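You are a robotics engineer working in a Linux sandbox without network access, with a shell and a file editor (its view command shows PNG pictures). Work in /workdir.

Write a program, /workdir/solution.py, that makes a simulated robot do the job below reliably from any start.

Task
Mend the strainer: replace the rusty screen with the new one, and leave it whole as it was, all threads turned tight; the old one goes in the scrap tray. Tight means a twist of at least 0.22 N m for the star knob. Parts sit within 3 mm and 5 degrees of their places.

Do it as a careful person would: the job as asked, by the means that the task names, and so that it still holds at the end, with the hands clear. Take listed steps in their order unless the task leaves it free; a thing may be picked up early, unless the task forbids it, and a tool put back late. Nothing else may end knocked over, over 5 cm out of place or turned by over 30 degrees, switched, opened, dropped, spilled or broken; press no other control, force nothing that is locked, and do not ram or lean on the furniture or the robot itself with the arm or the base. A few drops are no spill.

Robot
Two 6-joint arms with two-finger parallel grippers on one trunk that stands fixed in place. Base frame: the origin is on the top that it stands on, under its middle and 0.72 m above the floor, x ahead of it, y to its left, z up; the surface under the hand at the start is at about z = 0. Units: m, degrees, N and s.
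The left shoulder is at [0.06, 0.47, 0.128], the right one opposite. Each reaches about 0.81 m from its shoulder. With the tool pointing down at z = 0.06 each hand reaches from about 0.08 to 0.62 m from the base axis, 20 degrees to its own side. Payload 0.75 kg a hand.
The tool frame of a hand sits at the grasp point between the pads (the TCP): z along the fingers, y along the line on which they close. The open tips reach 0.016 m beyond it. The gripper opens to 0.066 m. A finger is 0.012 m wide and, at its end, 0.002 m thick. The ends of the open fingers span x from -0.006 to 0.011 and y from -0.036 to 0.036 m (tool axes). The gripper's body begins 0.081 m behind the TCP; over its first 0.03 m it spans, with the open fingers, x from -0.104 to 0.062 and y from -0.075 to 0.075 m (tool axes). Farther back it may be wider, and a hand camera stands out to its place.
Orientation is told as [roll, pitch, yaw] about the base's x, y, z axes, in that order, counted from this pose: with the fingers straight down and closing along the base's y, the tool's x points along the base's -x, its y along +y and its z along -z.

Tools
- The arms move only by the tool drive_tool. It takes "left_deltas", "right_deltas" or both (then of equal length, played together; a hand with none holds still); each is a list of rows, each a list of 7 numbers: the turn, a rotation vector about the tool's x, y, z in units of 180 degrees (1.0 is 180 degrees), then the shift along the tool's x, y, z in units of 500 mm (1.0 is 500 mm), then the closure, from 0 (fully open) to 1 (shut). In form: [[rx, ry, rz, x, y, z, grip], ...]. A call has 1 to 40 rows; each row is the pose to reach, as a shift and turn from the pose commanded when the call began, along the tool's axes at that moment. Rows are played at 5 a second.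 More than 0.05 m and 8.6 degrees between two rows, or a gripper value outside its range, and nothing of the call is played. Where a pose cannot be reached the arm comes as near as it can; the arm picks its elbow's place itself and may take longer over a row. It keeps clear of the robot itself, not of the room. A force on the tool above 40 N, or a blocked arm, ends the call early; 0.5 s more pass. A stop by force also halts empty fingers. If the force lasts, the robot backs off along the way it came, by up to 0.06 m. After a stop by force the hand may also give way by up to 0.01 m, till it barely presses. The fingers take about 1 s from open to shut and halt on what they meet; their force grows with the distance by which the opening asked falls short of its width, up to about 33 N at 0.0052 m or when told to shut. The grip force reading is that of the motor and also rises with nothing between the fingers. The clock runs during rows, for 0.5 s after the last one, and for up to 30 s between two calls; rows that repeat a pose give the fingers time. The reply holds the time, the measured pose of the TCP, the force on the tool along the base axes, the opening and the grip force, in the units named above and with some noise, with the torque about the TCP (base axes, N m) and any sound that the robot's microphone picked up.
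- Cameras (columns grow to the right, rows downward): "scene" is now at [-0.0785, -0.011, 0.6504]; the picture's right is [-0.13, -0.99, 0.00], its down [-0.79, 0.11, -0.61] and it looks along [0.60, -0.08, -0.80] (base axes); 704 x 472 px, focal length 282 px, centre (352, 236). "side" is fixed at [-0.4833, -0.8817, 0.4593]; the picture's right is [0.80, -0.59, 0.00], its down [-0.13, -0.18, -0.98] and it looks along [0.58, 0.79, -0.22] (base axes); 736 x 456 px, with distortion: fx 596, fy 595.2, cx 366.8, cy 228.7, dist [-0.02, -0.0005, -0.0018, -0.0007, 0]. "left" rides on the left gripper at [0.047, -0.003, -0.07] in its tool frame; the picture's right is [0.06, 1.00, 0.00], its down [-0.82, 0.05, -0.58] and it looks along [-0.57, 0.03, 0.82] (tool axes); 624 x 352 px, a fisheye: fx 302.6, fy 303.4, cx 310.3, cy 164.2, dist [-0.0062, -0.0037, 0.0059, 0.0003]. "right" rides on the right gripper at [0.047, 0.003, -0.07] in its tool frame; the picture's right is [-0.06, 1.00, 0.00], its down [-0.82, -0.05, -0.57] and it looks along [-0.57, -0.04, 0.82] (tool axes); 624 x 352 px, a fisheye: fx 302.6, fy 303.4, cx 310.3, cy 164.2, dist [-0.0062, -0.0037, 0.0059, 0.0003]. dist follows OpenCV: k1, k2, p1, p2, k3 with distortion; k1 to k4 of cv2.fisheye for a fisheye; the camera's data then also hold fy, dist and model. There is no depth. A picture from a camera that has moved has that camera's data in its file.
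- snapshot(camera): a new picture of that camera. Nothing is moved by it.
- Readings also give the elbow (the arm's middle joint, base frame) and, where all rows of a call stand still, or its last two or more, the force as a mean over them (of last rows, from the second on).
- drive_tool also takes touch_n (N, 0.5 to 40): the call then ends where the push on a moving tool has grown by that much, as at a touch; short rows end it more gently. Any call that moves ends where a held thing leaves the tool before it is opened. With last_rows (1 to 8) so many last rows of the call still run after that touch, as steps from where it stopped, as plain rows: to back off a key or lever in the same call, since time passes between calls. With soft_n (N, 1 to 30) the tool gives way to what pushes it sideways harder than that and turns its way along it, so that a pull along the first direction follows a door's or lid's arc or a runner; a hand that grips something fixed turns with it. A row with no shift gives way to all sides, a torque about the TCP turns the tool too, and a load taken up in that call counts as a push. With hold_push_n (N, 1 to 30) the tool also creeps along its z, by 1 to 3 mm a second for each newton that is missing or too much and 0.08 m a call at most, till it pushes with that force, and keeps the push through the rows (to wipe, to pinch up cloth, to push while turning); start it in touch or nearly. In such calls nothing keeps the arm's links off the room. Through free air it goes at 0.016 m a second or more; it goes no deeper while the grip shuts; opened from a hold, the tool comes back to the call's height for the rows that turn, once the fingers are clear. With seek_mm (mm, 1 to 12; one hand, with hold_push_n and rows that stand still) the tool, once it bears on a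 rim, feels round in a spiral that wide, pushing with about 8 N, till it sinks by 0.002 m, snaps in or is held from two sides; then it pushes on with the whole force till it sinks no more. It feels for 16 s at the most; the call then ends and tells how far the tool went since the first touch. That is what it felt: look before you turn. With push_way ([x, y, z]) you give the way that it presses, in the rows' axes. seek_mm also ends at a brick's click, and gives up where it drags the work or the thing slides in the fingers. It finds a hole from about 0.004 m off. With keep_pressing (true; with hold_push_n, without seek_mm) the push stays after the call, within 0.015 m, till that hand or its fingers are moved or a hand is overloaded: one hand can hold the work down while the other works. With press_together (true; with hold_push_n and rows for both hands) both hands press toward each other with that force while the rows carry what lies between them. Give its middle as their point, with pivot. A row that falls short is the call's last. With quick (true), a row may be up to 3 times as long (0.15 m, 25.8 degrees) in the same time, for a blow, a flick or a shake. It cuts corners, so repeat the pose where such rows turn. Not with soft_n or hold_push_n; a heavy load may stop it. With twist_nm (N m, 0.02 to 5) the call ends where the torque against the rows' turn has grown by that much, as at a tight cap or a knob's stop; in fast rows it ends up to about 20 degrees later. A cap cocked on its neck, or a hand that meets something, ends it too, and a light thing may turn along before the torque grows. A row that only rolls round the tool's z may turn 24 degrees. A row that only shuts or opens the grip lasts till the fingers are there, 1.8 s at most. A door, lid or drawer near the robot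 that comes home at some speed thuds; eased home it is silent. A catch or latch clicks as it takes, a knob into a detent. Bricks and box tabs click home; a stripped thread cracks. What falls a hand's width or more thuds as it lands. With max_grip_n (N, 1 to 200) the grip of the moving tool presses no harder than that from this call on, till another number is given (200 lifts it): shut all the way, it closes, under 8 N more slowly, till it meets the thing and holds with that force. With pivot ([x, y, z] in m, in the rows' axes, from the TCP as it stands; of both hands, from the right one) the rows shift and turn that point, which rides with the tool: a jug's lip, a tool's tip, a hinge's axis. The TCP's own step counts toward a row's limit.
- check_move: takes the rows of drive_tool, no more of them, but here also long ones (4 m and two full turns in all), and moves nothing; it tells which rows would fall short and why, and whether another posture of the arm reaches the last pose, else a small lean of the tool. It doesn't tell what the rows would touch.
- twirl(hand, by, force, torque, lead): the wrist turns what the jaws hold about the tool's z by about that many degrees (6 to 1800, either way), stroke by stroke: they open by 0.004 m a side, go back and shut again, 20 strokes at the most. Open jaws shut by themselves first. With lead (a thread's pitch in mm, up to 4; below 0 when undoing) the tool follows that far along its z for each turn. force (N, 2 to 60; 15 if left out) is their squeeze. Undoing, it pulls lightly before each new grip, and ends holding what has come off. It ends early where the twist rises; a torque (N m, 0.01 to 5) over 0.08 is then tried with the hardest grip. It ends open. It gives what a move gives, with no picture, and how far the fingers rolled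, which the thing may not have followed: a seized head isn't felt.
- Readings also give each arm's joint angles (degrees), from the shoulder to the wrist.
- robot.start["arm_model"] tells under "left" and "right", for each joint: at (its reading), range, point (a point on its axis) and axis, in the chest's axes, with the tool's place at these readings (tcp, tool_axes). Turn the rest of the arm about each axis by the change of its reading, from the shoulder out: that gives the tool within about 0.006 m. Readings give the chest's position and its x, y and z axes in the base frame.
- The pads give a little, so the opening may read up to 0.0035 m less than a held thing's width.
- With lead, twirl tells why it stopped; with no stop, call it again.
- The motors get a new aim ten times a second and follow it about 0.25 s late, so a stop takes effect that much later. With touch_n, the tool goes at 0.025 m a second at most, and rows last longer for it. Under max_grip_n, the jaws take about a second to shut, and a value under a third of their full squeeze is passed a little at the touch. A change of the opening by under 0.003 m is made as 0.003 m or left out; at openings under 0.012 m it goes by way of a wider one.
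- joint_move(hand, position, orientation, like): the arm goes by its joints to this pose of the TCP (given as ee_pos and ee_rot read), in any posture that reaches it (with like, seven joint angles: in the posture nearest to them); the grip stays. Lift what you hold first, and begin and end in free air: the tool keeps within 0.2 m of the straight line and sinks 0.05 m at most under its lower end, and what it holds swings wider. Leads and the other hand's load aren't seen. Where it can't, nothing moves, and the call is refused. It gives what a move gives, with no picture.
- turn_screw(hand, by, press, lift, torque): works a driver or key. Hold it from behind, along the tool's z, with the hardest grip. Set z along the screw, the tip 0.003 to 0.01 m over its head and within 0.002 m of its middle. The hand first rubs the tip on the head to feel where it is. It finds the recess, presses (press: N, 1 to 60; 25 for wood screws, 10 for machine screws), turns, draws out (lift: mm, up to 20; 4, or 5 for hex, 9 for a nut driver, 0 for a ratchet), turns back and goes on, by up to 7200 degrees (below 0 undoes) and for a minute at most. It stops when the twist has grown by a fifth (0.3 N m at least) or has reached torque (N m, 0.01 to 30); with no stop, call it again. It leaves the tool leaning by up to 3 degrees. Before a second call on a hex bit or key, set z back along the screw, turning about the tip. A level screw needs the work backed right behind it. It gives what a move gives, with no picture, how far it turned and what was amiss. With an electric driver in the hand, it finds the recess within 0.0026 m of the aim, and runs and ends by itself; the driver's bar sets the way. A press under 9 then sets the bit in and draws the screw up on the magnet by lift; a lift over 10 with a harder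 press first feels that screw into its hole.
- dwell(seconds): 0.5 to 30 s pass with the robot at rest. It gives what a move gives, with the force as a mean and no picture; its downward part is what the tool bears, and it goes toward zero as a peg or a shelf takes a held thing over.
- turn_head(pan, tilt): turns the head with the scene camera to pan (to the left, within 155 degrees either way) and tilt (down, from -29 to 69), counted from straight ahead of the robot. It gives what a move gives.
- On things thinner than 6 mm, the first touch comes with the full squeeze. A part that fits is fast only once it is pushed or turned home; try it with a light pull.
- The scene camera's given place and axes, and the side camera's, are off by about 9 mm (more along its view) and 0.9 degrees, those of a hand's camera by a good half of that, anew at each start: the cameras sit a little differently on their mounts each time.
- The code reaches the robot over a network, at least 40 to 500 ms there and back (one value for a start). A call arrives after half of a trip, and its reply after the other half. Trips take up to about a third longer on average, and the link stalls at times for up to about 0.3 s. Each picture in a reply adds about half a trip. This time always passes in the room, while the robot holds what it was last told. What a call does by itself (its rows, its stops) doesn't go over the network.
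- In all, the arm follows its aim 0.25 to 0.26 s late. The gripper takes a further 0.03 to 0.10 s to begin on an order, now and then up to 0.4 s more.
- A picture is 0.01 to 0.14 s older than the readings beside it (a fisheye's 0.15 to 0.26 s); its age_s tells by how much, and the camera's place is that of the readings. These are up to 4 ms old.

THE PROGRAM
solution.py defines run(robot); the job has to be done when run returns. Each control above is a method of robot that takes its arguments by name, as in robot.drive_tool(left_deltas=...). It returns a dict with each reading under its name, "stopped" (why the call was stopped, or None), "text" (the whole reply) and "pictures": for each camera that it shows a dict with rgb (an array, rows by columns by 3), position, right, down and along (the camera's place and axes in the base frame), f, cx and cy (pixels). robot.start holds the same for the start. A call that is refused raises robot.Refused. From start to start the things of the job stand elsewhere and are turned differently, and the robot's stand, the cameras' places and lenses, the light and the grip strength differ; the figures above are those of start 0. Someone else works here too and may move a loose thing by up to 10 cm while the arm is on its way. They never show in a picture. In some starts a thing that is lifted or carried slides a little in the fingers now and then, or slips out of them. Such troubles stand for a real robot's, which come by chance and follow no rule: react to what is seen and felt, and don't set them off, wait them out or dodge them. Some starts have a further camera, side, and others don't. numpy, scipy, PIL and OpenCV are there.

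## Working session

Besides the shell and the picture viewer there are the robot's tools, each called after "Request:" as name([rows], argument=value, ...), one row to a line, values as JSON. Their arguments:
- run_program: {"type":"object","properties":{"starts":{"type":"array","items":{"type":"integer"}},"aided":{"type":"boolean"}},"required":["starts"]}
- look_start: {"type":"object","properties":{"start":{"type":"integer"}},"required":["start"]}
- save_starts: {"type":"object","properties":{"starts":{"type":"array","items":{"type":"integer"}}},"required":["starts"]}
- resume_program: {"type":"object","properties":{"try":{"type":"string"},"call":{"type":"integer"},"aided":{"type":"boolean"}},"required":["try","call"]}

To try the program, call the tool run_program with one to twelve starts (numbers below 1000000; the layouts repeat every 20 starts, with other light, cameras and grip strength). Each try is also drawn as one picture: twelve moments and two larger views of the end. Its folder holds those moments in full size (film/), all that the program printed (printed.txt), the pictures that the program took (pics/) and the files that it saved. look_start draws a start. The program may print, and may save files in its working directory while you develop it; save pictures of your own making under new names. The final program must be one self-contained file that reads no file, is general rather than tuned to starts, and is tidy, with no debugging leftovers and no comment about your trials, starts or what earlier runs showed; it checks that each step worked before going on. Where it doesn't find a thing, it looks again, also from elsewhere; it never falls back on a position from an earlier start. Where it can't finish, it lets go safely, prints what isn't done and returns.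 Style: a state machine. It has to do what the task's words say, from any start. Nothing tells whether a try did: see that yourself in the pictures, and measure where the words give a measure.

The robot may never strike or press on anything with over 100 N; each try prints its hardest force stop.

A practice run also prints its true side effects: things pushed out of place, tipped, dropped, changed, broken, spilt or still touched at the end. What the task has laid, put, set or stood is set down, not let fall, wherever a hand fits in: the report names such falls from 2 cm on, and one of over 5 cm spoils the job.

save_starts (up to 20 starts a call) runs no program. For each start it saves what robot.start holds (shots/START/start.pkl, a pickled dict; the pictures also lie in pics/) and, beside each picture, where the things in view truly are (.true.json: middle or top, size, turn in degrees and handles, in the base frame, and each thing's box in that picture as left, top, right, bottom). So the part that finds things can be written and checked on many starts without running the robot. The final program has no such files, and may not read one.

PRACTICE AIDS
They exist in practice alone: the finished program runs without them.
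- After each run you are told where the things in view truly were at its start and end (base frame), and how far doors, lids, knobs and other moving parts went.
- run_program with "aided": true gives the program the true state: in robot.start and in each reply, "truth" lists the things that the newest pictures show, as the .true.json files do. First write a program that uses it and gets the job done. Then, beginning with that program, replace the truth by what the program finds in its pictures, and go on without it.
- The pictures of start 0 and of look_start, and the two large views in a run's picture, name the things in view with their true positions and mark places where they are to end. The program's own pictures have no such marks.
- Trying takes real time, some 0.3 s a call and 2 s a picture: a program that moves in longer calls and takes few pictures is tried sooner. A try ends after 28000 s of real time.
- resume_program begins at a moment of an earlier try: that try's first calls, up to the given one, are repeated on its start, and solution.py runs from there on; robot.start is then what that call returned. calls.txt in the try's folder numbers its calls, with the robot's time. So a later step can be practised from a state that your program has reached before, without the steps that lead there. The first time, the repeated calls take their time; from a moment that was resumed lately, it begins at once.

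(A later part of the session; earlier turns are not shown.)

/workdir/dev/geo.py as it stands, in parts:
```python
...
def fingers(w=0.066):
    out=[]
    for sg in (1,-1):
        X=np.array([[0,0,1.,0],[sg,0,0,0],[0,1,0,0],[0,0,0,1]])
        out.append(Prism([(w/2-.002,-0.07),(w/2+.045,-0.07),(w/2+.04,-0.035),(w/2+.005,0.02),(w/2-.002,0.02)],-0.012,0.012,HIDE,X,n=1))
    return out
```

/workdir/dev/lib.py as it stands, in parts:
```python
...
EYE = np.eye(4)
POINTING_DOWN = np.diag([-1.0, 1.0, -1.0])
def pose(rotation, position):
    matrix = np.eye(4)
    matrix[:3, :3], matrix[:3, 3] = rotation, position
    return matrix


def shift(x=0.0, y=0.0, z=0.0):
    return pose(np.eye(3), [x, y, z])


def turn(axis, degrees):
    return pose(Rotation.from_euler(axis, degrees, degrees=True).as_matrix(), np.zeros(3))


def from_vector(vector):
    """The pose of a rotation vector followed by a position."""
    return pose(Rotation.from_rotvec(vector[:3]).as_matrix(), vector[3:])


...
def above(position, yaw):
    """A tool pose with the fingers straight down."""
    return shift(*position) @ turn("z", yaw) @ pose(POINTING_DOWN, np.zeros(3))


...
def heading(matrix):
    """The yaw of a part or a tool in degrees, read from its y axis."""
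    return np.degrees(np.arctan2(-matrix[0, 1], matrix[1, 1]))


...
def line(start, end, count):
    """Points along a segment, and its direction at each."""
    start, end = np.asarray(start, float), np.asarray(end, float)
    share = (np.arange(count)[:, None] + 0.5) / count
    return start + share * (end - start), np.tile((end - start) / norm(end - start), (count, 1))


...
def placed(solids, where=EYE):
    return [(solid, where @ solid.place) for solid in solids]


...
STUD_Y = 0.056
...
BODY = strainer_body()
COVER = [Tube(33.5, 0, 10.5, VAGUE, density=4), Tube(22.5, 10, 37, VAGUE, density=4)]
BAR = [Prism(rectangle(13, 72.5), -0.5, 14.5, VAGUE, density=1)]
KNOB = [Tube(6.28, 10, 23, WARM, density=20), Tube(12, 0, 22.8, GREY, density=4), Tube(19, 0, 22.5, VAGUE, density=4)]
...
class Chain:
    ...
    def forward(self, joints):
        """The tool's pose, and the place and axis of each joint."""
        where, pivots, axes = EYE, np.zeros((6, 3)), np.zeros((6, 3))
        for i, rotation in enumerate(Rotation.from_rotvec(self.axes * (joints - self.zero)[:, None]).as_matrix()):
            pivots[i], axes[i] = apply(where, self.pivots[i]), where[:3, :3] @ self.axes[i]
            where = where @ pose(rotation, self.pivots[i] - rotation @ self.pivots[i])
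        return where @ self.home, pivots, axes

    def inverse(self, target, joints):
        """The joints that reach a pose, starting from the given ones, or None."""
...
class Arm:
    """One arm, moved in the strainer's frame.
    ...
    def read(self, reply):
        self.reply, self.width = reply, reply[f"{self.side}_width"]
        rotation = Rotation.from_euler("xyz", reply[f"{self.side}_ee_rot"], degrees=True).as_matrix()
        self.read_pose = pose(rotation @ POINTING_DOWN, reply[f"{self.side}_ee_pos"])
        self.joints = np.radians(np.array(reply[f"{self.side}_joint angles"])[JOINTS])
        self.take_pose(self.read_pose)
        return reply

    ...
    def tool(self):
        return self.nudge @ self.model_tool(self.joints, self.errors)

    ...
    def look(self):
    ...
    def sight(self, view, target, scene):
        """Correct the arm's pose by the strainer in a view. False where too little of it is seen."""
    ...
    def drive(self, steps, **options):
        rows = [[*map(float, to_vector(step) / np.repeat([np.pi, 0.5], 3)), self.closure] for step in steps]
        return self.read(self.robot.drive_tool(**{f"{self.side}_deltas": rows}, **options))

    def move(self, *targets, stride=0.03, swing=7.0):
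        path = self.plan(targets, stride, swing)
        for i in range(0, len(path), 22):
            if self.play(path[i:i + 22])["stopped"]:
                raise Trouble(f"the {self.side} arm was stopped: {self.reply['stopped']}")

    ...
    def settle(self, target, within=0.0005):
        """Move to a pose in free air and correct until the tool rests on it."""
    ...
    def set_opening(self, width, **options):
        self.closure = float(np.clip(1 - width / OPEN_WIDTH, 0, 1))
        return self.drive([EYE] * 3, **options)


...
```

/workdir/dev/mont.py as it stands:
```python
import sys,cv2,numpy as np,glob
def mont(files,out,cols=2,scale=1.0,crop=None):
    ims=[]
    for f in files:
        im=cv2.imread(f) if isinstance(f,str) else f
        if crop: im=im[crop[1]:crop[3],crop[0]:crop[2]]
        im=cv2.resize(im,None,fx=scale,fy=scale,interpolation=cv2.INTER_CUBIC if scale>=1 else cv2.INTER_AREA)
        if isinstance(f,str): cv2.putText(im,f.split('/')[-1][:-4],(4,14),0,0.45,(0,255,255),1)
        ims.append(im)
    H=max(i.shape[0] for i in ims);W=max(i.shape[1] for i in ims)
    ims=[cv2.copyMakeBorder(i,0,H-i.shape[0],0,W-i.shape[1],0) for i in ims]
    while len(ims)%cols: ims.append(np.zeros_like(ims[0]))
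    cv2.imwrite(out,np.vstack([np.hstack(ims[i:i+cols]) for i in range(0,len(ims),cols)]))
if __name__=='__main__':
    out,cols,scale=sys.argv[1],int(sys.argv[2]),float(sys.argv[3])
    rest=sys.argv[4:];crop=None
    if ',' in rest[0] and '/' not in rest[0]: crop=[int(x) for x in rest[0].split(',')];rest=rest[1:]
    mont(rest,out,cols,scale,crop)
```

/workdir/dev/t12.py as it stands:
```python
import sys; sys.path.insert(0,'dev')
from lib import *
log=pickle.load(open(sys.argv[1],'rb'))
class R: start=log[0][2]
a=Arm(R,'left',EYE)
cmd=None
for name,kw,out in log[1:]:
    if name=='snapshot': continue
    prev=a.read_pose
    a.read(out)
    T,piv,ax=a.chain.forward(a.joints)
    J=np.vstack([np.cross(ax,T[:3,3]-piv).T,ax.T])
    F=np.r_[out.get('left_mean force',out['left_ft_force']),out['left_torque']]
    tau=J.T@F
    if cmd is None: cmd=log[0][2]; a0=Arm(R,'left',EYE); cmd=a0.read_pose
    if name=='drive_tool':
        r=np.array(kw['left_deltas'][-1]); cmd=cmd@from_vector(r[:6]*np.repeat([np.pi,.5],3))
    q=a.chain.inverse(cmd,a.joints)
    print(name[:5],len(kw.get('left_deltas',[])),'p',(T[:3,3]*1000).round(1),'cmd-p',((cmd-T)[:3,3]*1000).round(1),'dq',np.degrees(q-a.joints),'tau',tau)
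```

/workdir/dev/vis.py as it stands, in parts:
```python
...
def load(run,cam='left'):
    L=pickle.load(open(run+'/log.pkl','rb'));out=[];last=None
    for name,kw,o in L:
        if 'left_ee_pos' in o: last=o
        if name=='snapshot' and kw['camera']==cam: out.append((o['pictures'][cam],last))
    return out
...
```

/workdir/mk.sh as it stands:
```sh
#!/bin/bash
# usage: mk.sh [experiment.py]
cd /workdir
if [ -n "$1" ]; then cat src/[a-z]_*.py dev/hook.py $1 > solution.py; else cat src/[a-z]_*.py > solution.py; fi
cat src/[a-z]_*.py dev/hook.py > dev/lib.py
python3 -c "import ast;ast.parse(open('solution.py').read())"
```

```bash
cd /workdir && grep -E "rolled|pulled" runs/009_start8/printed.txt | cut -c1-130| head -30;  python3 dev/mont.py view/m1.png 2 1.2 $(ls runs/009_start8/pics/*left.png | tail -3)
```

```text
  rolled t 40.5 p [  0.1  56.3 127.7] tilt [0.1 0.1] yaw 88.8 F [1.7, -5.1, 8.2] T [0.31, -0.29, -0.05] w 0.031 32.7 
  pulled t 41.8 p [  0.1  56.4 127.9] tilt [-0.2  0.7] yaw 89.5 F [-1.8, 3.9, -23.0] T [-0.23, -0.15, -0.05] w 0.0308 33.1 
  rolled t 53.4 p [  0.1  56.2 127.1] tilt [0.  0.1] yaw 89.0 F [-0.5, 1.1, -0.2] T [-0.16, -0.41, 0.0] w 0.0312 33.1 
  pulled t 54.7 p [  0.1  56.1 127.4] tilt [-0.2  0.9] yaw 89.5 F [-1.3, 1.6, -19.8] T [-0.24, -0.2, -0.04] w 0.0312 33.3 
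  rolled t 67.9 p [  0.1  56.6 128.9] tilt [0.1 0.1] yaw 89.2 F [0.4, -2.6, -0.4] T [0.0, -0.51, -0.05] w 0.0308 33.7 
  pulled t 69.2 p [  0.2  56.5 129.2] tilt [-0.4  0.7] yaw 89.7 F [-0.6, 4.0, -26.0] T [-0.26, -0.21, -0.08] w 0.0308 33.2 
  rolled t 80.8 p [  0.   57.4 130.2] tilt [-0.1  0.4] yaw 89.2 F [0.3, 0.4, 2.8] T [-0.13, -0.31, -0.03] w 0.0308 32.9 
  pulled t 82.1 p [  0.1  57.4 130.4] tilt [-0.2  0.9] yaw 89.8 F [-1.7, 4.9, -27.5] T [-0.25, -0.14, -0.04] w 0.0308 33.0 
  rolled t 97.5 p [  0.1  57.7 130.4] tilt [0.1 0.3] yaw 89.6 F [-0.3, 1.7, 3.1] T [-0.02, -0.19, -0.02] w 0.0308 32.7 
  pulled t 98.7 p [  0.1  57.6 130.7] tilt [-0.2  1. ] yaw 90.0 F [-2.6, 7.8, -27.5] T [-0.23, -0.15, -0.01] w 0.0308 32.9 
  rolled t 113.6 p [ -0.1  57.7 130.8] tilt [0.  0.4] yaw 89.5 F [-1.2, 2.3, 1.9] T [-0.17, -0.21, -0.05] w 0.0308 33.2 
  pulled t 114.9 p [ -0.1  57.6 131. ] tilt [-0.2  0.9] yaw 90.0 F [-1.1, 7.1, -27.1] T [-0.25, -0.12, -0.01] w 0.0308 32.7 
  rolled t 134.7 p [ -0.2  56.9 131.7] tilt [0.1 0.2] yaw 89.6 F [-1.6, 4.5, -0.1] T [0.12, -0.06, -0.04] w 0.0308 33.2 
  pulled t 136.0 p [ -0.2  56.8 132. ] tilt [-0.1  0.8] yaw 89.8 F [-1.5, 5.4, -26.7] T [-0.24, -0.09, 0.0] w 0.0308 32.7 
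  rolled t 149.0 p [ -0.1  57.  133. ] tilt [0.  0.3] yaw 89.4 F [-0.2, -1.1, 4.3] T [0.35, -0.01, -0.03] w 0.0308 32.6 
  pulled t 150.3 p [ -0.   56.9 133.2] tilt [-0.1  0.8] yaw 89.7 F [-3.5, 6.6, -26.4] T [-0.31, -0.18, -0.03] w 0.0308 33.3 
  rolled t 170.0 p [  0.2  57.4 133.1] tilt [-0.1  0.3] yaw 89.2 F [1.4, -3.3, 7.5] T [0.29, -0.05, -0.06] w 0.0308 32.8 
  pulled t 171.3 p [  0.1  57.3 133.2] tilt [-0.2  0.7] yaw 89.7 F [-2.3, 7.4, -25.4] T [-0.27, -0.22, -0.05] w 0.0308 32.8 
  rolled t 187.7 p [  0.3  56.8 133.1] tilt [0.  0.1] yaw 89.1 F [-0.2, -0.4, 4.3] T [-0.21, -0.39, -0.03] w 0.0308 32.4 
  pulled t 189.0 p [  0.3  56.8 133.5] tilt [-0.3  0.9] yaw 89.5 F [-3.2, 3.8, -24.5] T [-0.24, -0.19, -0.07] w 0.0308 32.6 
  rolled t 202.1 p [  0.3  57.8 133.8] tilt [0.1 0.4] yaw 89.3 F [-0.4, 2.2, 5.0] T [0.07, -0.14, -0.11] w 0.0308 33.1 
  pulled t 203.3 p [  0.2  57.7 134. ] tilt [-0.1  1. ] yaw 89.8 F [-2.6, 8.8, -23.7] T [-0.26, -0.12, -0.03] w 0.0308 33.3 
  rolled t 216.3 p [  0.1  57.1 133.3] tilt [0.1 0.3] yaw 89.0 F [0.9, -3.6, 4.8] T [0.19, -0.27, -0.08] w 0.0308 32.9 
  pulled t 217.6 p [  0.1  57.  133.5] tilt [-0.3  1.1] yaw 89.5 F [-1.4, 4.8, -24.6] T [-0.27, -0.21, -0.08] w 0.0308 32.6 
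  rolled t 230.7 p [  0.1  55.9 134.5] tilt [0.1 0. ] yaw 89.7 F [2.7, -6.5, 1.3] T [0.08, 0.08, -0.01] w 0.031 33.1 
  pulled t 232.0 p [ -0.1  56.9 142.5] tilt [-0.2  0.7] yaw 90.1 F [-0.2, 2.3, -5.5] T [-0.2, -0.04, 0.02] w 0.031 33.4 
```

View /workdir/view/m1.png

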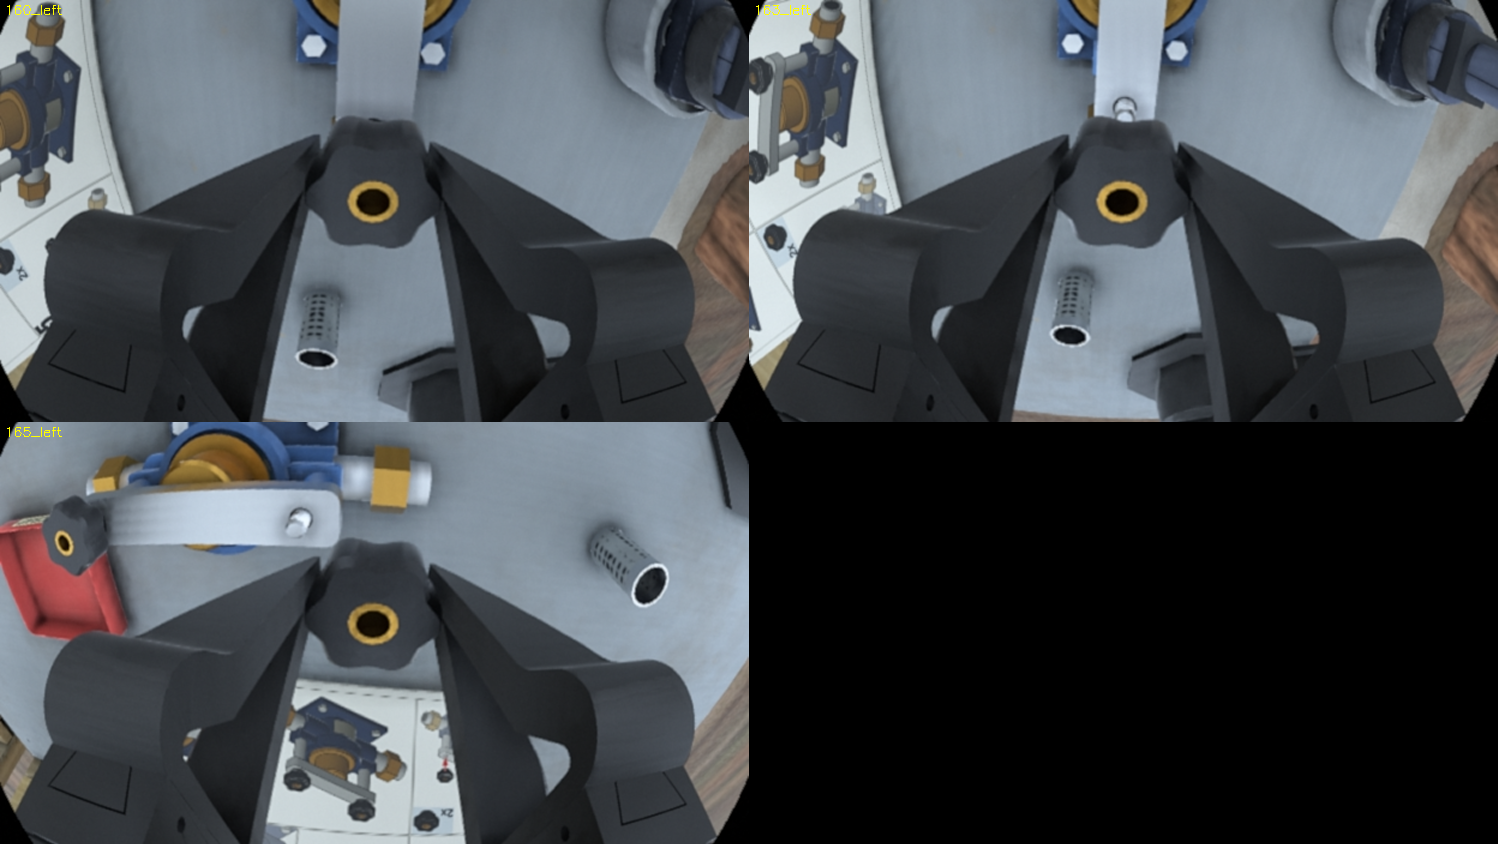

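```bash
cd /workdir
cat > dev/hook.py <<'EOF'


# ---- dev hook
import pickle
np.set_printoptions(precision=2, suppress=True, linewidth=200)
class Logged:
    def __init__(s, robot, replay=None, upto=0):
        s._r = robot; s.Refused = robot.Refused
        s.old = pickle.load(open(f'/workdir/runs/{replay}/log.pkl', 'rb'))[:upto + 1] if replay else [('start', {}, robot.start)]
        s.start = s.old[0][2]; s.log = s.old[:1]
    @property
    def live(s): return len(s.log) >= len(s.old)
    def __getattr__(s, name):
        def f(**kw):
            if not s.live:
                e = s.old[len(s.log)]; assert e[0] == name, (len(s.log), e[0], name)
                s.log.append(e); return e[2]
            out = getattr(s._r, name)(**kw); s.log.append((name, kw, out)); return out
        return f
    def save(s): pickle.dump(s.log, open('log.pkl', 'wb'))
def show(a, tag='', more=''):
    if not a.robot.live: return
    l = a.reply; h = a.side; T = a.tool
    print(len(a.robot.log) - 1, tag, (T[:3, 3] * 1000).round(1), 'tilt', np.degrees(T[:2, 2]).round(1), 'yaw', round(heading(T), 1), 'F', l[h + '_ft_force'], 'Tz', l[h + '_torque'][2], 'w', l[h + '_width'], l['stopped'] or '', extra(l), more)
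def extra(reply):
    skip = ('left_', 'right_', 'chest', 'head', 'clock', 'left j', 'right j', 'stopped')
    return ' | '.join(x for x in reply['text'].split('\n') if not x.startswith(skip))
def truth(reply, name):
    return [t for t in reply.get('truth', {}).get('things', []) if t['name'] == name] if isinstance(reply.get('truth'), dict) else [t for t in reply.get('truth', []) if t['name'] == name]
def tr(reply, name): return [(t['centre'], t['yaw'], t['tilt']) for t in truth(reply, name) if 'centre' in t]
def roll(a, yaw, step=20, **kw):
    d = heading(a.tool) - yaw
    d = d if abs(d) > 1e-3 else 1e-3
    n = int(np.ceil(abs(d) / step))
    return a.drive([turn('z', d * (i + 1) / n) for i in range(n)], **kw)
EOF
cat > dev/e9.py <<'EOF'
def run(robot):
    robot = Logged(robot, '009_start8', 134)
    try:
        c = truth(robot.start, 'strainer cover')[0]['centre']
        a = Arm(robot, 'left', shift(-c[0] + 0.005, -c[1] - 0.005))
        knobs = [k for y in (-STUD_Y, STUD_Y) for k in placed(KNOB, shift(0, y, 0.107))]
        rest = placed(COVER, shift(z=0.056)) + placed(BAR, shift(z=0.093))
        for p, yaw in (((-0.03, 0.0, 0.22), 0), ((0.03, 0, 0.19), -150), ((0, 0.08, 0.2), -90), ((0, 0.056, 0.16), -90)):
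            a.move(above(p, yaw)); v = a.look(); a.sight(v, placed(BODY) + knobs, rest)
        a.set_opening(0.046)
        a.settle(above((0, 0.056, 0.135), -90))
        z = 0.127
        for i in range(30):
            e = a.settle(above((0, 0.056, z), -90), within=0.001)
            a.set_opening(0, max_grip_n=30)
            z0 = a.tool[2, 3]
            roll(a, 90)
            a.drive([shift(z=-0.005), shift(z=-0.01), shift(z=-0.014)])
            if a.tool[2, 3] - z0 > 0.004: break
            a.drive([shift(z=0.007), shift(z=0.014)])
            a.set_opening(0.046)
            roll(a, -90)
            z += 0.00125 / 2
        a.look()
        a.move(above((0, 0.056, 0.17), 90)); a.look()
        a.move(above((0, 0.086, 0.17), 0)); a.look()
        a.move(above((0, 0.056, 0.16), 90))
        for dx, dy in ((0, 0), (0.0015, 0), (0, -0.0015), (-0.003, 0), (0, 0.003), (0, 0)):
            print('offset', dx, dy)
            a.settle(above((dx, 0.056 + dy, 0.142), 90), within=0.0006); show(a, ' over', tr(a.reply, 'star knob')[:1])
            a.drive([shift(z=0.002 * i) for i in range(1, 9)]); show(a, ' down', tr(a.reply, 'star knob')[:1])
            roll(a, -90, 10); show(a, ' rolled', tr(a.reply, 'star knob')[:1])
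            z0 = a.tool[2, 3]
            a.drive([shift(z=-0.005 * i) for i in range(1, 5)]); show(a, ' pulled')
            if a.tool[2, 3] - z0 < 0.003:
                if dx == dy == 0 and robot.log[-1][2]['clock'] > 300: break
                a.drive([shift(z=0.005 * i) for i in range(1, 3)])
                roll(a, 120); a.drive([shift(z=-0.005 * i) for i in range(1, 4)]); show(a, ' undone')
                if a.tool[2, 3] - z0 < 0.003: return
            a.move(above((0, 0.056, 0.15), 90))
        a.drive([shift(z=0.005 * i) for i in range(1, 3)])
        z = a.tool[2, 3]
        for i in range(20):
            a.set_opening(0.046); roll(a, 90)
            a.settle(above((0, 0.056, z), 90), within=0.001)
            a.set_opening(0, max_grip_n=200)
            roll(a, -90, 10, twist_nm=0.15); show(a, 'tighten', tr(a.reply, 'star knob')[:1])
            z -= 0.00125 / 2
            if a.reply['stopped']: break
        for i in range(12):
            a.drive([turn('z', 2)] * 3); show(a, 'more', tr(a.reply, 'star knob')[:1])
    finally:
        robot.save()
EOF
./mk.sh dev/e9.py
```

```text
(no output)
```

Request:
resume_program(try="009_start8", call=134, aided=true)

```text
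start 8: the program crashed; ended at 302 s after 27 calls; force stops 0; side effects: st knob0 is still touched; picture: runs/010_start8/film.png
truly, at the start (base frame, m): new screen middle [0.232, 0.284, 0.034], turned 98.0 degrees; strainer cover middle [0.2, 0.0, 0.075], turned -90.0 degrees; clamp bar middle [0.2, 0.0, 0.1], turned -90.0 degrees; star knob middle [0.2, 0.056, 0.118], turned -90.0 degrees; star knob middle [0.2, -0.056, 0.118], turned -90.0 degrees; scrap tray top [0.29, -0.225, 0.004], turned -90.0 degrees; scrap tray middle [0.29, -0.225, 0.015], turned -90.0 degrees; leaflet middle [0.494, 0.037, 0.133], turned -93.0 degrees; burner cap middle [0.16, -0.36, 0.009], turned -102.0 degrees
truly, at the end (base frame, m): new screen middle [0.232, 0.284, 0.034], turned 98.0 degrees; strainer cover middle [0.2, 0.0, 0.075], turned -90.0 degrees; clamp bar middle [0.2, 0.0, 0.1], turned -90.0 degrees; star knob middle [0.198, 0.055, 0.138], turned -90.0 degrees; star knob middle [0.2, -0.056, 0.118], turned -90.0 degrees; scrap tray top [0.29, -0.225, 0.004], turned -90.0 degrees; scrap tray middle [0.29, -0.225, 0.015], turned -90.0 degrees; leaflet middle [0.494, 0.037, 0.133], turned -93.0 degrees; burner cap middle [0.16, -0.36, 0.009], turned -102.0 degrees
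offset 0 0
137  over [  0.2  56.1 141.9] tilt [0. 0.] yaw 90.0 F [-0.8, 2.3, -1.4] Tz 0.0 w 0.031   [([0.2, 0.056, 0.133], 90.0, 0)]
138  down [  0.   56.5 134.4] tilt [ 0.2 -0.3] yaw 90.1 F [1.3, -0.1, 15.1] Tz 0.02 w 0.031   [([0.2, 0.056, 0.126], 90.0, 0)]
139  rolled [  0.2  56.6 133.7] tilt [ 0.1 -0.5] yaw -89.3 F [1.1, 1.7, 9.6] Tz 0.06 w 0.031   [([0.2, 0.056, 0.125], -90.0, 0)]
140  pulled [  0.2  56.4 133.8] tilt [-0.2  0.8] yaw -89.6 F [-2.2, 6.7, -22.0] Tz 0.09 w 0.031   
143  undone [  0.5  56.6 142.6] tilt [-0.8  0.9] yaw 106.8 F [-0.9, 2.7, -4.9] Tz -0.1 w 0.0308   
offset 0.0015 0
149  over [  1.5  55.7 141.6] tilt [-0.1  0.1] yaw 89.7 F [0.6, -1.5, -1.5] Tz 0.03 w 0.0308   [([0.202, 0.055, 0.133], 90.0, 1)]
150  down [  2.   54.9 139.5] tilt [ 0.4 -1.4] yaw 89.6 F [0.2, -3.2, 18.2] Tz -0.02 w 0.0308   [([0.202, 0.054, 0.132], 90.0, 1)]
151  rolled [ -1.6  52.4 139.9] tilt [ 0.2 -1.9] yaw -89.4 F [-2.3, 0.5, 11.9] Tz 0.07 w 0.0308   [([0.198, 0.052, 0.132], -90.0, 4)]
152  pulled [  1.1  57.3 147.6] tilt [-0.2 -0.4] yaw -89.5 F [-2.7, 8.6, -4.2] Tz 0.04 w 0.0308   
offset 0 -0.0015
158  over [ -0.3  54.6 142.8] tilt [-0.1 -0.1] yaw 89.9 F [-2.4, 6.8, -3.5] Tz -0.01 w 0.0308   [([0.199, 0.054, 0.135], 90.0, 2)]
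159  down [  0.   52.4 138.9] tilt [ 0.5 -1.5] yaw 90.0 F [1.8, -3.6, 17.1] Tz 0.01 w 0.0308   [([0.2, 0.052, 0.131], 90.0, 2)]
160  rolled [ -4.3  50.5 140.1] tilt [ 0.  -2.1] yaw -89.9 F [-2.0, -0.3, 10.3] Tz 0.06 w 0.0308   [([0.196, 0.05, 0.133], -90.0, 7)]
161  pulled [ -2.4  55.1 145.7] tilt [-0.1 -0.4] yaw -90.2 F [-3.8, 6.5, -3.9] Tz 0.04 w 0.0308   
Traceback (most recent call last):
  File "solution.py", line 717, in run
    a.move(above((0, 0.056, 0.15), 90))
    ~~~~~~^^^^^^^^^^^^^^^^^^^^^^^^^^^^^
  File "solution.py", line 621, in move
    path = self.plan(targets, stride, swing)
  File "solution.py", line 601, in plan
    raise Trouble(f"the {self.side} arm cannot reach")
<run_path>.Trouble: the left arm cannot reach
```

```bash
cd /workdir
python3 dev/t12.py runs/009_start8/log.pkl | cut -c1-110 | awk 'NR<42 || NR%9==0'
```

```text
drive 12 p [165.7   2.7 218.4] cmd-p [-0.7  2.3  1.6] dq [-0.14 -0.86  1.08  0.39 -0.54  0.12] tau [-0.14 -1.6
drive 26 p [233.    9.2 190.5] cmd-p [-0.   0.6  2.3] dq [-0.23 -0.42  0.27  0.52 -0.18 -0.38] tau [-0.27 -0.9
drive 13 p [206.5  87.1 196.6] cmd-p [-1.6  2.3  6.7] dq [-0.17 -1.1   0.23  0.54  0.16 -0.13] tau [-0.39  0.0
drive 6 p [203.   66.4 167.5] cmd-p [-1.2 -0.   0.9] dq [-0.1  -0.28  0.25  0.54 -0.23 -0.28] tau [-0.16 -0.04
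drive 3 p [202.9  66.3 167.5] cmd-p [-1.1  0.1  0.9] dq [-0.12 -0.3   0.27  0.54 -0.24 -0.3 ] tau [-0.03 -0.01
drive 6 p [202.9  64.4 135.2] cmd-p [-0.4 -0.9  2.2] dq [-0.12 -0.18 -0.16  0.48  0.01 -0.22] tau [-0.15  1.28
drive 5 p [203.7  62.9 138. ] cmd-p [-0.4 -0.2  0.7] dq [-0.13 -0.08 -0.01  0.41  0.01 -0.1 ] tau [ 0.25 -0.02
drive 5 p [202.9  65.2 134.7] cmd-p [ 0.4 -1.7  2.5] dq [-0.12 -0.01 -0.47  0.33  0.11  0.02] tau [0.22 1.27 3
drive 5 p [205.   63.4 136.9] cmd-p [-0.8 -1.5  2.1] dq [-0.09 -0.15 -0.19  0.57 -0.07 -0.29] tau [0.29 0.6  2
drive 5 p [203.9  62.9 135.8] cmd-p [-1.  -0.7  2.8] dq [-0.1  -0.28 -0.14  0.57  0.07 -0.29] tau [-0.32  0.18
drive 5 p [203.3  64.7 136.1] cmd-p [-0.6 -1.8  3.2] dq [-0.09 -0.33 -0.15  0.52 -0.25 -0.27] tau [-0.01  0.78
drive 5 p [203.7  62.9 136.5] cmd-p [-0.5 -1.1  3.3] dq [-0.12 -0.41 -0.02  0.52 -0.22 -0.3 ] tau [ 0.18  1.25
drive 5 p [204.6  62.6 130. ] cmd-p [-1.4 -0.2  1.8] dq [-0.   -0.35  0.18  0.4  -0.15 -0.12] tau [-0.03 -0.21
drive 5 p [203.   65.1 127.6] cmd-p [-0.6 -1.7  2.7] dq [-0.   -0.32 -0.05  0.34 -0.32 -0.17] tau [ 0.29  0.25
drive 5 p [204.4  61.9 129.8] cmd-p [-1.2  0.   1.4] dq [-0.03 -0.33  0.22  0.4  -0.17 -0.26] tau [-0.08 -0.56
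drive 5 p [203.5  63.8 128.5] cmd-p [-1.  -0.2  1.4] dq [-0.05 -0.23  0.07  0.38 -0.05 -0.33] tau [-0.17  0.01
drive 3 p [203.8  64.3 128.6] cmd-p [-1.3 -0.7  1.3] dq [-0.02 -0.28  0.16  0.46 -0.27 -0.33] tau [-0.04 -0.18
drive 9 p [203.9  63.9 129.2] cmd-p [-1.4 -0.3  0.7] dq [-0.07 -0.26  0.26  0.56 -0.29  0.84] tau [ 0.09 -3.34
drive 3 p [203.9  64.  129.5] cmd-p [-0.8 -0.6 14.4] dq [-0.05 -1.17 -1.07  0.38  1.26  0.25] tau [ 0.22  9.63
drive 2 p [203.9  64.1 129.4] cmd-p [-1.4 -0.5  0.5] dq [ 0.04 -0.41  0.51  0.34 -0.67  0.29] tau [ 0.21 -3.65
drive 3 p [203.9  64.2 129.4] cmd-p [-1.4 -0.6  0.5] dq [ 0.05 -0.39  0.48  0.33 -0.66  0.19] tau [-0.   -0.15
drive 9 p [203.6  63.6 128.1] cmd-p [-1.1  0.   1.8] dq [-0.08 -0.31  0.12  0.47 -0.04 -1.12] tau [-0.58 -0.06
drive 5 p [203.4  63.7 128.3] cmd-p [-0.7 -0.1  2.6] dq [-0.15 -0.33 -0.01  0.52  0.07 -0.55] tau [-0.04 -1.32
drive 3 p [203.7  64.2 128.2] cmd-p [-1.  -0.6  2.7] dq [-0.11 -0.33 -0.04  0.57 -0.   -0.33] tau [-0.06 -0.13
drive 10 p [203.9  63.8 128.6] cmd-p [-1.2 -0.2  2.3] dq [-0.09 -0.34  0.06  0.53  0.    0.74] tau [ 0.04 -0.2
drive 3 p [203.9  63.7 129. ] cmd-p [-0.6 -0.3 15.9] dq [-0.16 -1.37 -1.08  0.53  1.32  0.22] tau [ 0.34  8.24
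drive 2 p [203.9  63.7 129. ] cmd-p [-1.2 -0.1  1.9] dq [-0.06 -0.78  0.77  0.46 -0.93  0.15] tau [-0.25 -2.97
drive 3 p [204.   63.7 129. ] cmd-p [-1.3 -0.1  1.9] dq [-0.05 -0.78  0.78  0.47 -0.94  0.17] tau [ 0.12  0.07
drive 9 p [203.6  64.2 126.3] cmd-p [-0.9 -0.6  4.6] dq [-0.08 -0.74  0.19  0.48 -0.31 -0.95] tau [-0.2   0.18
drive 5 p [203.8  63.1 127.6] cmd-p [-0.9  0.   6.8] dq [-0.13 -0.96  0.09  0.54 -0.04 -0.26] tau [-0.08  0.  
drive 5 p [203.7  64.  130.2] cmd-p [-0.8 -0.3  6.3] dq [-0.1  -0.91  0.1   0.47 -0.17 -0.18] tau [ 0.06  0.04
drive 3 p [203.9  63.5 130.2] cmd-p [-1.   0.2  6.3] dq [-0.12 -0.92  0.13  0.53 -0.05 -0.21] tau [-0.07  0.14
drive 10 p [203.9  64.2 130.4] cmd-p [-1.  -0.5  6.1] dq [-0.16 -0.84  0.04  0.69 -0.12  0.55] tau [ 0.26  0. 
drive 3 p [203.9  64.1 130.8] cmd-p [-0.5 -0.5 19.7] dq [-0.11 -1.79 -1.21  0.42  1.35  0.2 ] tau [-0.25 10.87
drive 2 p [203.9  64.2 130.7] cmd-p [-1.  -0.5  5.8] dq [-0.03 -1.1   0.48  0.41 -0.71  0.11] tau [-0.42 -2.3 
drive 3 p [203.9  64.2 130.7] cmd-p [-1.  -0.5  5.8] dq [-0.03 -1.1   0.48  0.41 -0.71  0.11] tau [ 0.08 -0.21
drive 9 p [203.7  64.2 129.2] cmd-p [-0.8 -0.5  7.3] dq [-0.09 -0.96 -0.01  0.48 -0.07 -0.63] tau [-0.03  0.13
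drive 5 p [203.7  63.2 131.2] cmd-p [-0.8 -0.1  6.5] dq [-0.06 -0.92  0.09  0.35 -0.1  -0.23] tau [ 0.01  0.12
drive 3 p [203.7  63.1 131.2] cmd-p [-0.8 -0.   6.5] dq [-0.11 -0.92  0.08  0.45 -0.06 -0.3 ] tau [-0.15 -0.03
drive 10 p [203.8  65.  131.7] cmd-p [-0.9 -1.9  6. ] dq [-0.06 -0.9   0.15  0.57 -0.65  0.54] tau [-0.15 -1.4
drive 3 p [203.8  65.  132. ] cmd-p [-0.3 -2.  19.7] dq [-0.11 -1.7  -1.34  0.53  1.11 -0.05] tau [ 0.02 11.52
drive 5 p [204.7  62.9 131.3] cmd-p [-1.4 -0.   5.9] dq [ 0.   -0.82  0.06  0.39  0.03  0.1 ] tau [ 0.28  0.59
drive 5 p [203.8  62.6 131.6] cmd-p [-0.7  0.   5.5] dq [-0.05 -0.77  0.08  0.31 -0.05 -0.1 ] tau [-0.18 -0.39
drive 5 p [203.5  64.1 129.8] cmd-p [-0.6 -0.4  7.4] dq [-0.09 -0.88 -0.15  0.41  0.12 -0.33] tau [-0.44  0.09
drive 2 p [203.6  64.5 133.4] cmd-p [-0.3 -2.   5.5] dq [-0.15 -0.86  0.19  0.62 -0.79  0.  ] tau [-0.05 -1.72
drive 3 p [203.7  64.6 134.7] cmd-p [ 0.3 -1.7  4.8] dq [-0.14 -0.81  0.26  0.41 -0.84  0.03] tau [ 0.07 -0.02
drive 9 p [203.9  65.  134.6] cmd-p [-1.  -2.9  3.7] dq [-0.05 -0.51  0.02  0.68 -0.73  0.61] tau [-0.03 -2.95
drive 3 p [203.9  63.5 133.9] cmd-p [-0.1  0.5  2.9] dq [-0.2  -0.52  0.21  0.42 -0.15 -0.2 ] tau [-0.03 -0.63
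drive 9 p [204.   65.4 135.3] cmd-p [-0.7 -2.2  2.2] dq [-0.07 -0.38  0.12  0.57 -0.68  0.66] tau [-0.04 -2.15
drive 3 p [203.8  64.6 135.2] cmd-p [ 0.3 -1.  15.8] dq [-0.19 -1.3  -1.16  0.44  1.08  0.26] tau [-0.04 10.22
drive 5 p [204.7  62.6 174.8] cmd-p [-0.5  0.8  7.6] dq [-0.17 -1.11  0.14  0.43 -0.17 -0.01] tau [-0.23  0.65
```

```bash
cd /workdir
cat > dev/e10.py <<'EOF'
def run(robot):
    robot = Logged(robot)
    try:
        a = Arm(robot, 'left', EYE)
        cmd = pose(POINTING_DOWN, a.read_pose[:3, 3])
        def go(qs):
            nonlocal cmd
            Ts = [a.chain.forward(q)[0] for q in qs]
            a.drive([inv(cmd) @ T for T in Ts]); cmd = Ts[-1]
        out = []
        for p, yaw in (((0.2, 0.0, 0.2), -90), ((0.12, 0.15, 0.2), -60)):
            T = above(p, yaw); q0 = a.chain.inverse(cmd, a.joints); q1 = a.chain.inverse(T, q0)
            go([q0 + (q1 - q0) * (i + 1) / 24 for i in range(24)])
            amp = np.radians([0.5, 2.0, 1.5, 1, 1, 0.6])
            for s in list(np.linspace(0, 1, 7)) + list(np.linspace(1, -1, 13)) + [-1] * 4 + list(np.linspace(-1, 1, 13)) + [1] * 4 + [-1, 1, -1, 1, 0, -1, 0]:
                go([q1 + amp * s] * 2)
                out.append((a.reply['clock'], q1 + amp * s, a.joints, s))
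        pickle.dump(out, open('hyst.pkl', 'wb'))
    finally:
        robot.save()
EOF
./mk.sh dev/e10.py
```

```text
(no output)
```

Request:
run_program(starts=[8,21,44], aided=true)

```text
start 8: the program crashed; ended at 50 s after 43 calls; force stops 0; side effects: none; picture: runs/011_start8/film.png
truly, at the start (base frame, m): new screen middle [0.232, 0.284, 0.034], turned 98.0 degrees; strainer cover middle [0.2, 0.0, 0.075], turned -90.0 degrees; clamp bar middle [0.2, 0.0, 0.1], turned -90.0 degrees; star knob middle [0.2, 0.056, 0.118], turned -90.0 degrees; star knob middle [0.2, -0.056, 0.118], turned -90.0 degrees; scrap tray top [0.29, -0.225, 0.004], turned -90.0 degrees; scrap tray middle [0.29, -0.225, 0.015], turned -90.0 degrees; leaflet middle [0.494, 0.037, 0.133], turned -93.0 degrees; burner cap middle [0.16, -0.36, 0.009], turned -102.0 degrees
truly, at the end (base frame, m): new screen middle [0.232, 0.284, 0.034], turned 98.0 degrees; strainer cover middle [0.2, 0.0, 0.075], turned -90.0 degrees; clamp bar middle [0.2, 0.0, 0.1], turned -90.0 degrees; star knob middle [0.2, 0.056, 0.118], turned -90.0 degrees; star knob middle [0.2, -0.056, 0.118], turned -90.0 degrees; scrap tray top [0.29, -0.225, 0.004], turned -90.0 degrees; scrap tray middle [0.29, -0.225, 0.015], turned -90.0 degrees; leaflet middle [0.494, 0.037, 0.133], turned -93.0 degrees; burner cap middle [0.16, -0.36, 0.009], turned -102.0 degrees
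Traceback (most recent call last):
  File "solution.py", line 693, in run
    go([q1 + amp * s] * 2)
    ~~^^^^^^^^^^^^^^^^^^^^
  File "solution.py", line 686, in go
    a.drive([inv(cmd) @ T for T in Ts]); cmd = Ts[-1]
    ~~~~~~~^^^^^^^^^^^^^^^^^^^^^^^^^^^^
  File "solution.py", line 618, in drive
    return self.read(self.robot.drive_tool(**{f"{self.side}_deltas": rows}, **options))
                     ~~~~~~~~~~~~~~~~~~~~~^^^^^^^^^^^^^^^^^^^^^^^^^^^^^^^^^^^^^^^^^^^^
  File "solution.py", line 660, in f
    out = getattr(s._r, name)(**kw); s.log.append((name, kw, out)); return out
Refused: row 1 steps farther than a row can; nothing moved

start 21: the program crashed; ended at 59 s after 43 calls; force stops 0; side effects: none; picture: runs/011_start21/film.png
truly, at the start (base frame, m): new screen middle [0.061, 0.196, 0.034], turned -41.0 degrees; strainer cover middle [0.2, 0.0, 0.075], turned -90.0 degrees; clamp bar middle [0.2, 0.0, 0.1], turned -90.0 degrees; star knob middle [0.2, 0.056, 0.118], turned -90.0 degrees; star knob middle [0.2, -0.056, 0.118], turned -90.0 degrees; scrap tray top [0.29, -0.225, 0.004], turned -90.0 degrees; leaflet middle [0.412, 0.128, 0.133], turned -73.0 degrees; scrap tray middle [0.29, -0.225, 0.015], turned -90.0 degrees; burner cap middle [0.16, -0.36, 0.009], turned -102.0 degrees
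truly, at the end (base frame, m): new screen middle [0.061, 0.196, 0.034], turned -41.0 degrees; strainer cover middle [0.2, 0.0, 0.075], turned -90.0 degrees; clamp bar middle [0.2, 0.0, 0.1], turned -90.0 degrees; star knob middle [0.2, 0.056, 0.118], turned -90.0 degrees; star knob middle [0.2, -0.056, 0.118], turned -90.0 degrees; scrap tray top [0.29, -0.225, 0.004], turned -90.0 degrees; leaflet middle [0.412, 0.128, 0.133], turned -73.0 degrees; scrap tray middle [0.29, -0.225, 0.015], turned -90.0 degrees; burner cap middle [0.16, -0.36, 0.009], turned -102.0 degrees
Traceback (most recent call last):
  File "solution.py", line 693, in run
    go([q1 + amp * s] * 2)
    ~~^^^^^^^^^^^^^^^^^^^^
  File "solution.py", line 686, in go
    a.drive([inv(cmd) @ T for T in Ts]); cmd = Ts[-1]
    ~~~~~~~^^^^^^^^^^^^^^^^^^^^^^^^^^^^
  File "solution.py", line 618, in drive
    return self.read(self.robot.drive_tool(**{f"{self.side}_deltas": rows}, **options))
                     ~~~~~~~~~~~~~~~~~~~~~^^^^^^^^^^^^^^^^^^^^^^^^^^^^^^^^^^^^^^^^^^^^
  File "solution.py", line 660, in f
    out = getattr(s._r, name)(**kw); s.log.append((name, kw, out)); return out
Refused: row 1 steps farther than a row can; nothing moved

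start 44: the program crashed; ended at 56 s after 43 calls; force stops 0; side effects: none; picture: runs/011_start44/film.png
truly, at the start (base frame, m): new screen middle [0.176, 0.016, 0.034], turned -131.0 degrees; strainer cover middle [0.1, 0.1, 0.075], turned -90.0 degrees; clamp bar middle [0.1, 0.1, 0.1], turned -90.0 degrees; star knob middle [0.1, 0.156, 0.118], turned -90.0 degrees; star knob middle [0.1, 0.044, 0.118], turned -90.0 degrees; scrap tray top [0.19, -0.125, 0.004], turned -90.0 degrees; leaflet middle [0.381, 0.197, 0.133], turned -94.0 degrees; burner cap middle [0.06, -0.26, 0.009], turned -102.0 degrees
truly, at the end (base frame, m): new screen middle [0.176, 0.016, 0.034], turned -131.0 degrees; strainer cover middle [0.1, 0.1, 0.075], turned -90.0 degrees; clamp bar middle [0.1, 0.1, 0.1], turned -90.0 degrees; star knob middle [0.1, 0.156, 0.118], turned -90.0 degrees; star knob middle [0.1, 0.044, 0.118], turned -90.0 degrees; scrap tray top [0.19, -0.125, 0.004], turned -90.0 degrees; scrap tray middle [0.19, -0.125, 0.015], turned -90.0 degrees; leaflet middle [0.381, 0.197, 0.133], turned -94.0 degrees; burner cap middle [0.06, -0.26, 0.009], turned -102.0 degrees
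Traceback (most recent call last):
  File "solution.py", line 693, in run
    go([q1 + amp * s] * 2)
    ~~^^^^^^^^^^^^^^^^^^^^
  File "solution.py", line 686, in go
    a.drive([inv(cmd) @ T for T in Ts]); cmd = Ts[-1]
    ~~~~~~~^^^^^^^^^^^^^^^^^^^^^^^^^^^^
  File "solution.py", line 618, in drive
    return self.read(self.robot.drive_tool(**{f"{self.side}_deltas": rows}, **options))
                     ~~~~~~~~~~~~~~~~~~~~~^^^^^^^^^^^^^^^^^^^^^^^^^^^^^^^^^^^^^^^^^^^^
  File "solution.py", line 660, in f
    out = getattr(s._r, name)(**kw); s.log.append((name, kw, out)); return out
Refused: row 1 steps farther than a row can; nothing moved
```

```bash
cd /workdir && cat > dev/t13.py <<'EOF'
import sys; sys.path.insert(0,'dev')
from lib import *
img=np.full((3*260,6*260,3),255,np.uint8)
for r,st in enumerate((8,21,44)):
    log=pickle.load(open(f'runs/011_start{st}/log.pkl','rb'))
    class R: start=log[0][2]
    a=Arm(R,'left',EYE); cmd=pose(POINTING_DOWN,a.read_pose[:3,3]); Q=[];C=[]
    for name,kw,out in log[1:]:
        a.read(out); row=np.array(kw['left_deltas'][-1]); cmd=cmd@from_vector(row[:6]*np.repeat([np.pi,.5],3))
        Q.append(a.joints);C.append(a.chain.inverse(cmd,a.joints))
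    Q=np.degrees(Q);C=np.degrees(C);amp=np.array([0.5, 2.0, 1.5, 1, 1, 0.6])*1.3
    for j in range(6):
        pts=np.c_[130+(C[:,j]-C[0,j])/amp[j]*125+260*j,130-(Q[:,j]-C[0,j])/amp[j]*125+260*r].astype(np.int32)
        cv2.line(img,(260*j+5,260*r+255),(260*j+255,260*r+5),(200,200,200));cv2.polylines(img,[pts],False,(255,0,0))
        for p in pts: cv2.circle(img,tuple(map(int,p)),2,(0,0,255),-1)
    D=C-Q
    print(st,'up',D[33:37].mean(0),'sd',D[33:37].std(0),'\n down',D[17:21].mean(0),'sd',D[17:21].std(0),'\n half',(D[33:37].mean(0)-D[17:21].mean(0))/2, 'creep',D[24]-D[20],D[41]-D[37])
cv2.imwrite('view/h.png',img)
EOF
python3 dev/t13.py
```

```text
8 up [ 0.12  0.26  0.23  0.27 -0.38 -0.03] sd [0.03 0.15 0.24 0.06 0.14 0.04] 
 down [-0.22 -2.26  0.26  0.15 -0.87 -0.34] sd [0.01 0.1  0.06 0.08 0.19 0.04] 
 half [ 0.17  1.26 -0.01  0.06  0.24  0.15] creep [ 0.02  0.1   0.28  0.01 -0.07 -0.08] [-0.09 -0.1   0.05  0.06 -0.15  0.01]
21 up [  8.29   7.83  -0.89   0.61  -3.91 -29.65] sd [0.1  0.05 0.07 0.47 0.19 0.09] 
 down [  7.43   5.13  -0.53   3.07  -5.8  -30.04] sd [0.13 0.1  0.2  0.39 0.19 0.1 ] 
 half [ 0.43  1.35 -0.18 -1.23  0.95  0.19] creep [-0.06  0.23 -0.01  0.07  0.07 -0.04] [ 0.02 -0.09 -0.11 -0.05  0.01  0.02]
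44 up [ 0.05  0.1   0.13  0.26 -0.2   0.3 ] sd [0.04 0.08 0.06 0.08 0.08 0.07] 
 down [-0.29 -2.51 -0.38  0.16 -0.56 -0.27] sd [0.05 0.08 0.09 0.08 0.1  0.04] 
 half [0.17 1.3  0.25 0.05 0.18 0.28] creep [0.03 0.2  0.16 0.08 0.08 0.03] [-0.02 -0.08 -0.2  -0.01 -0.03  0.07]
```

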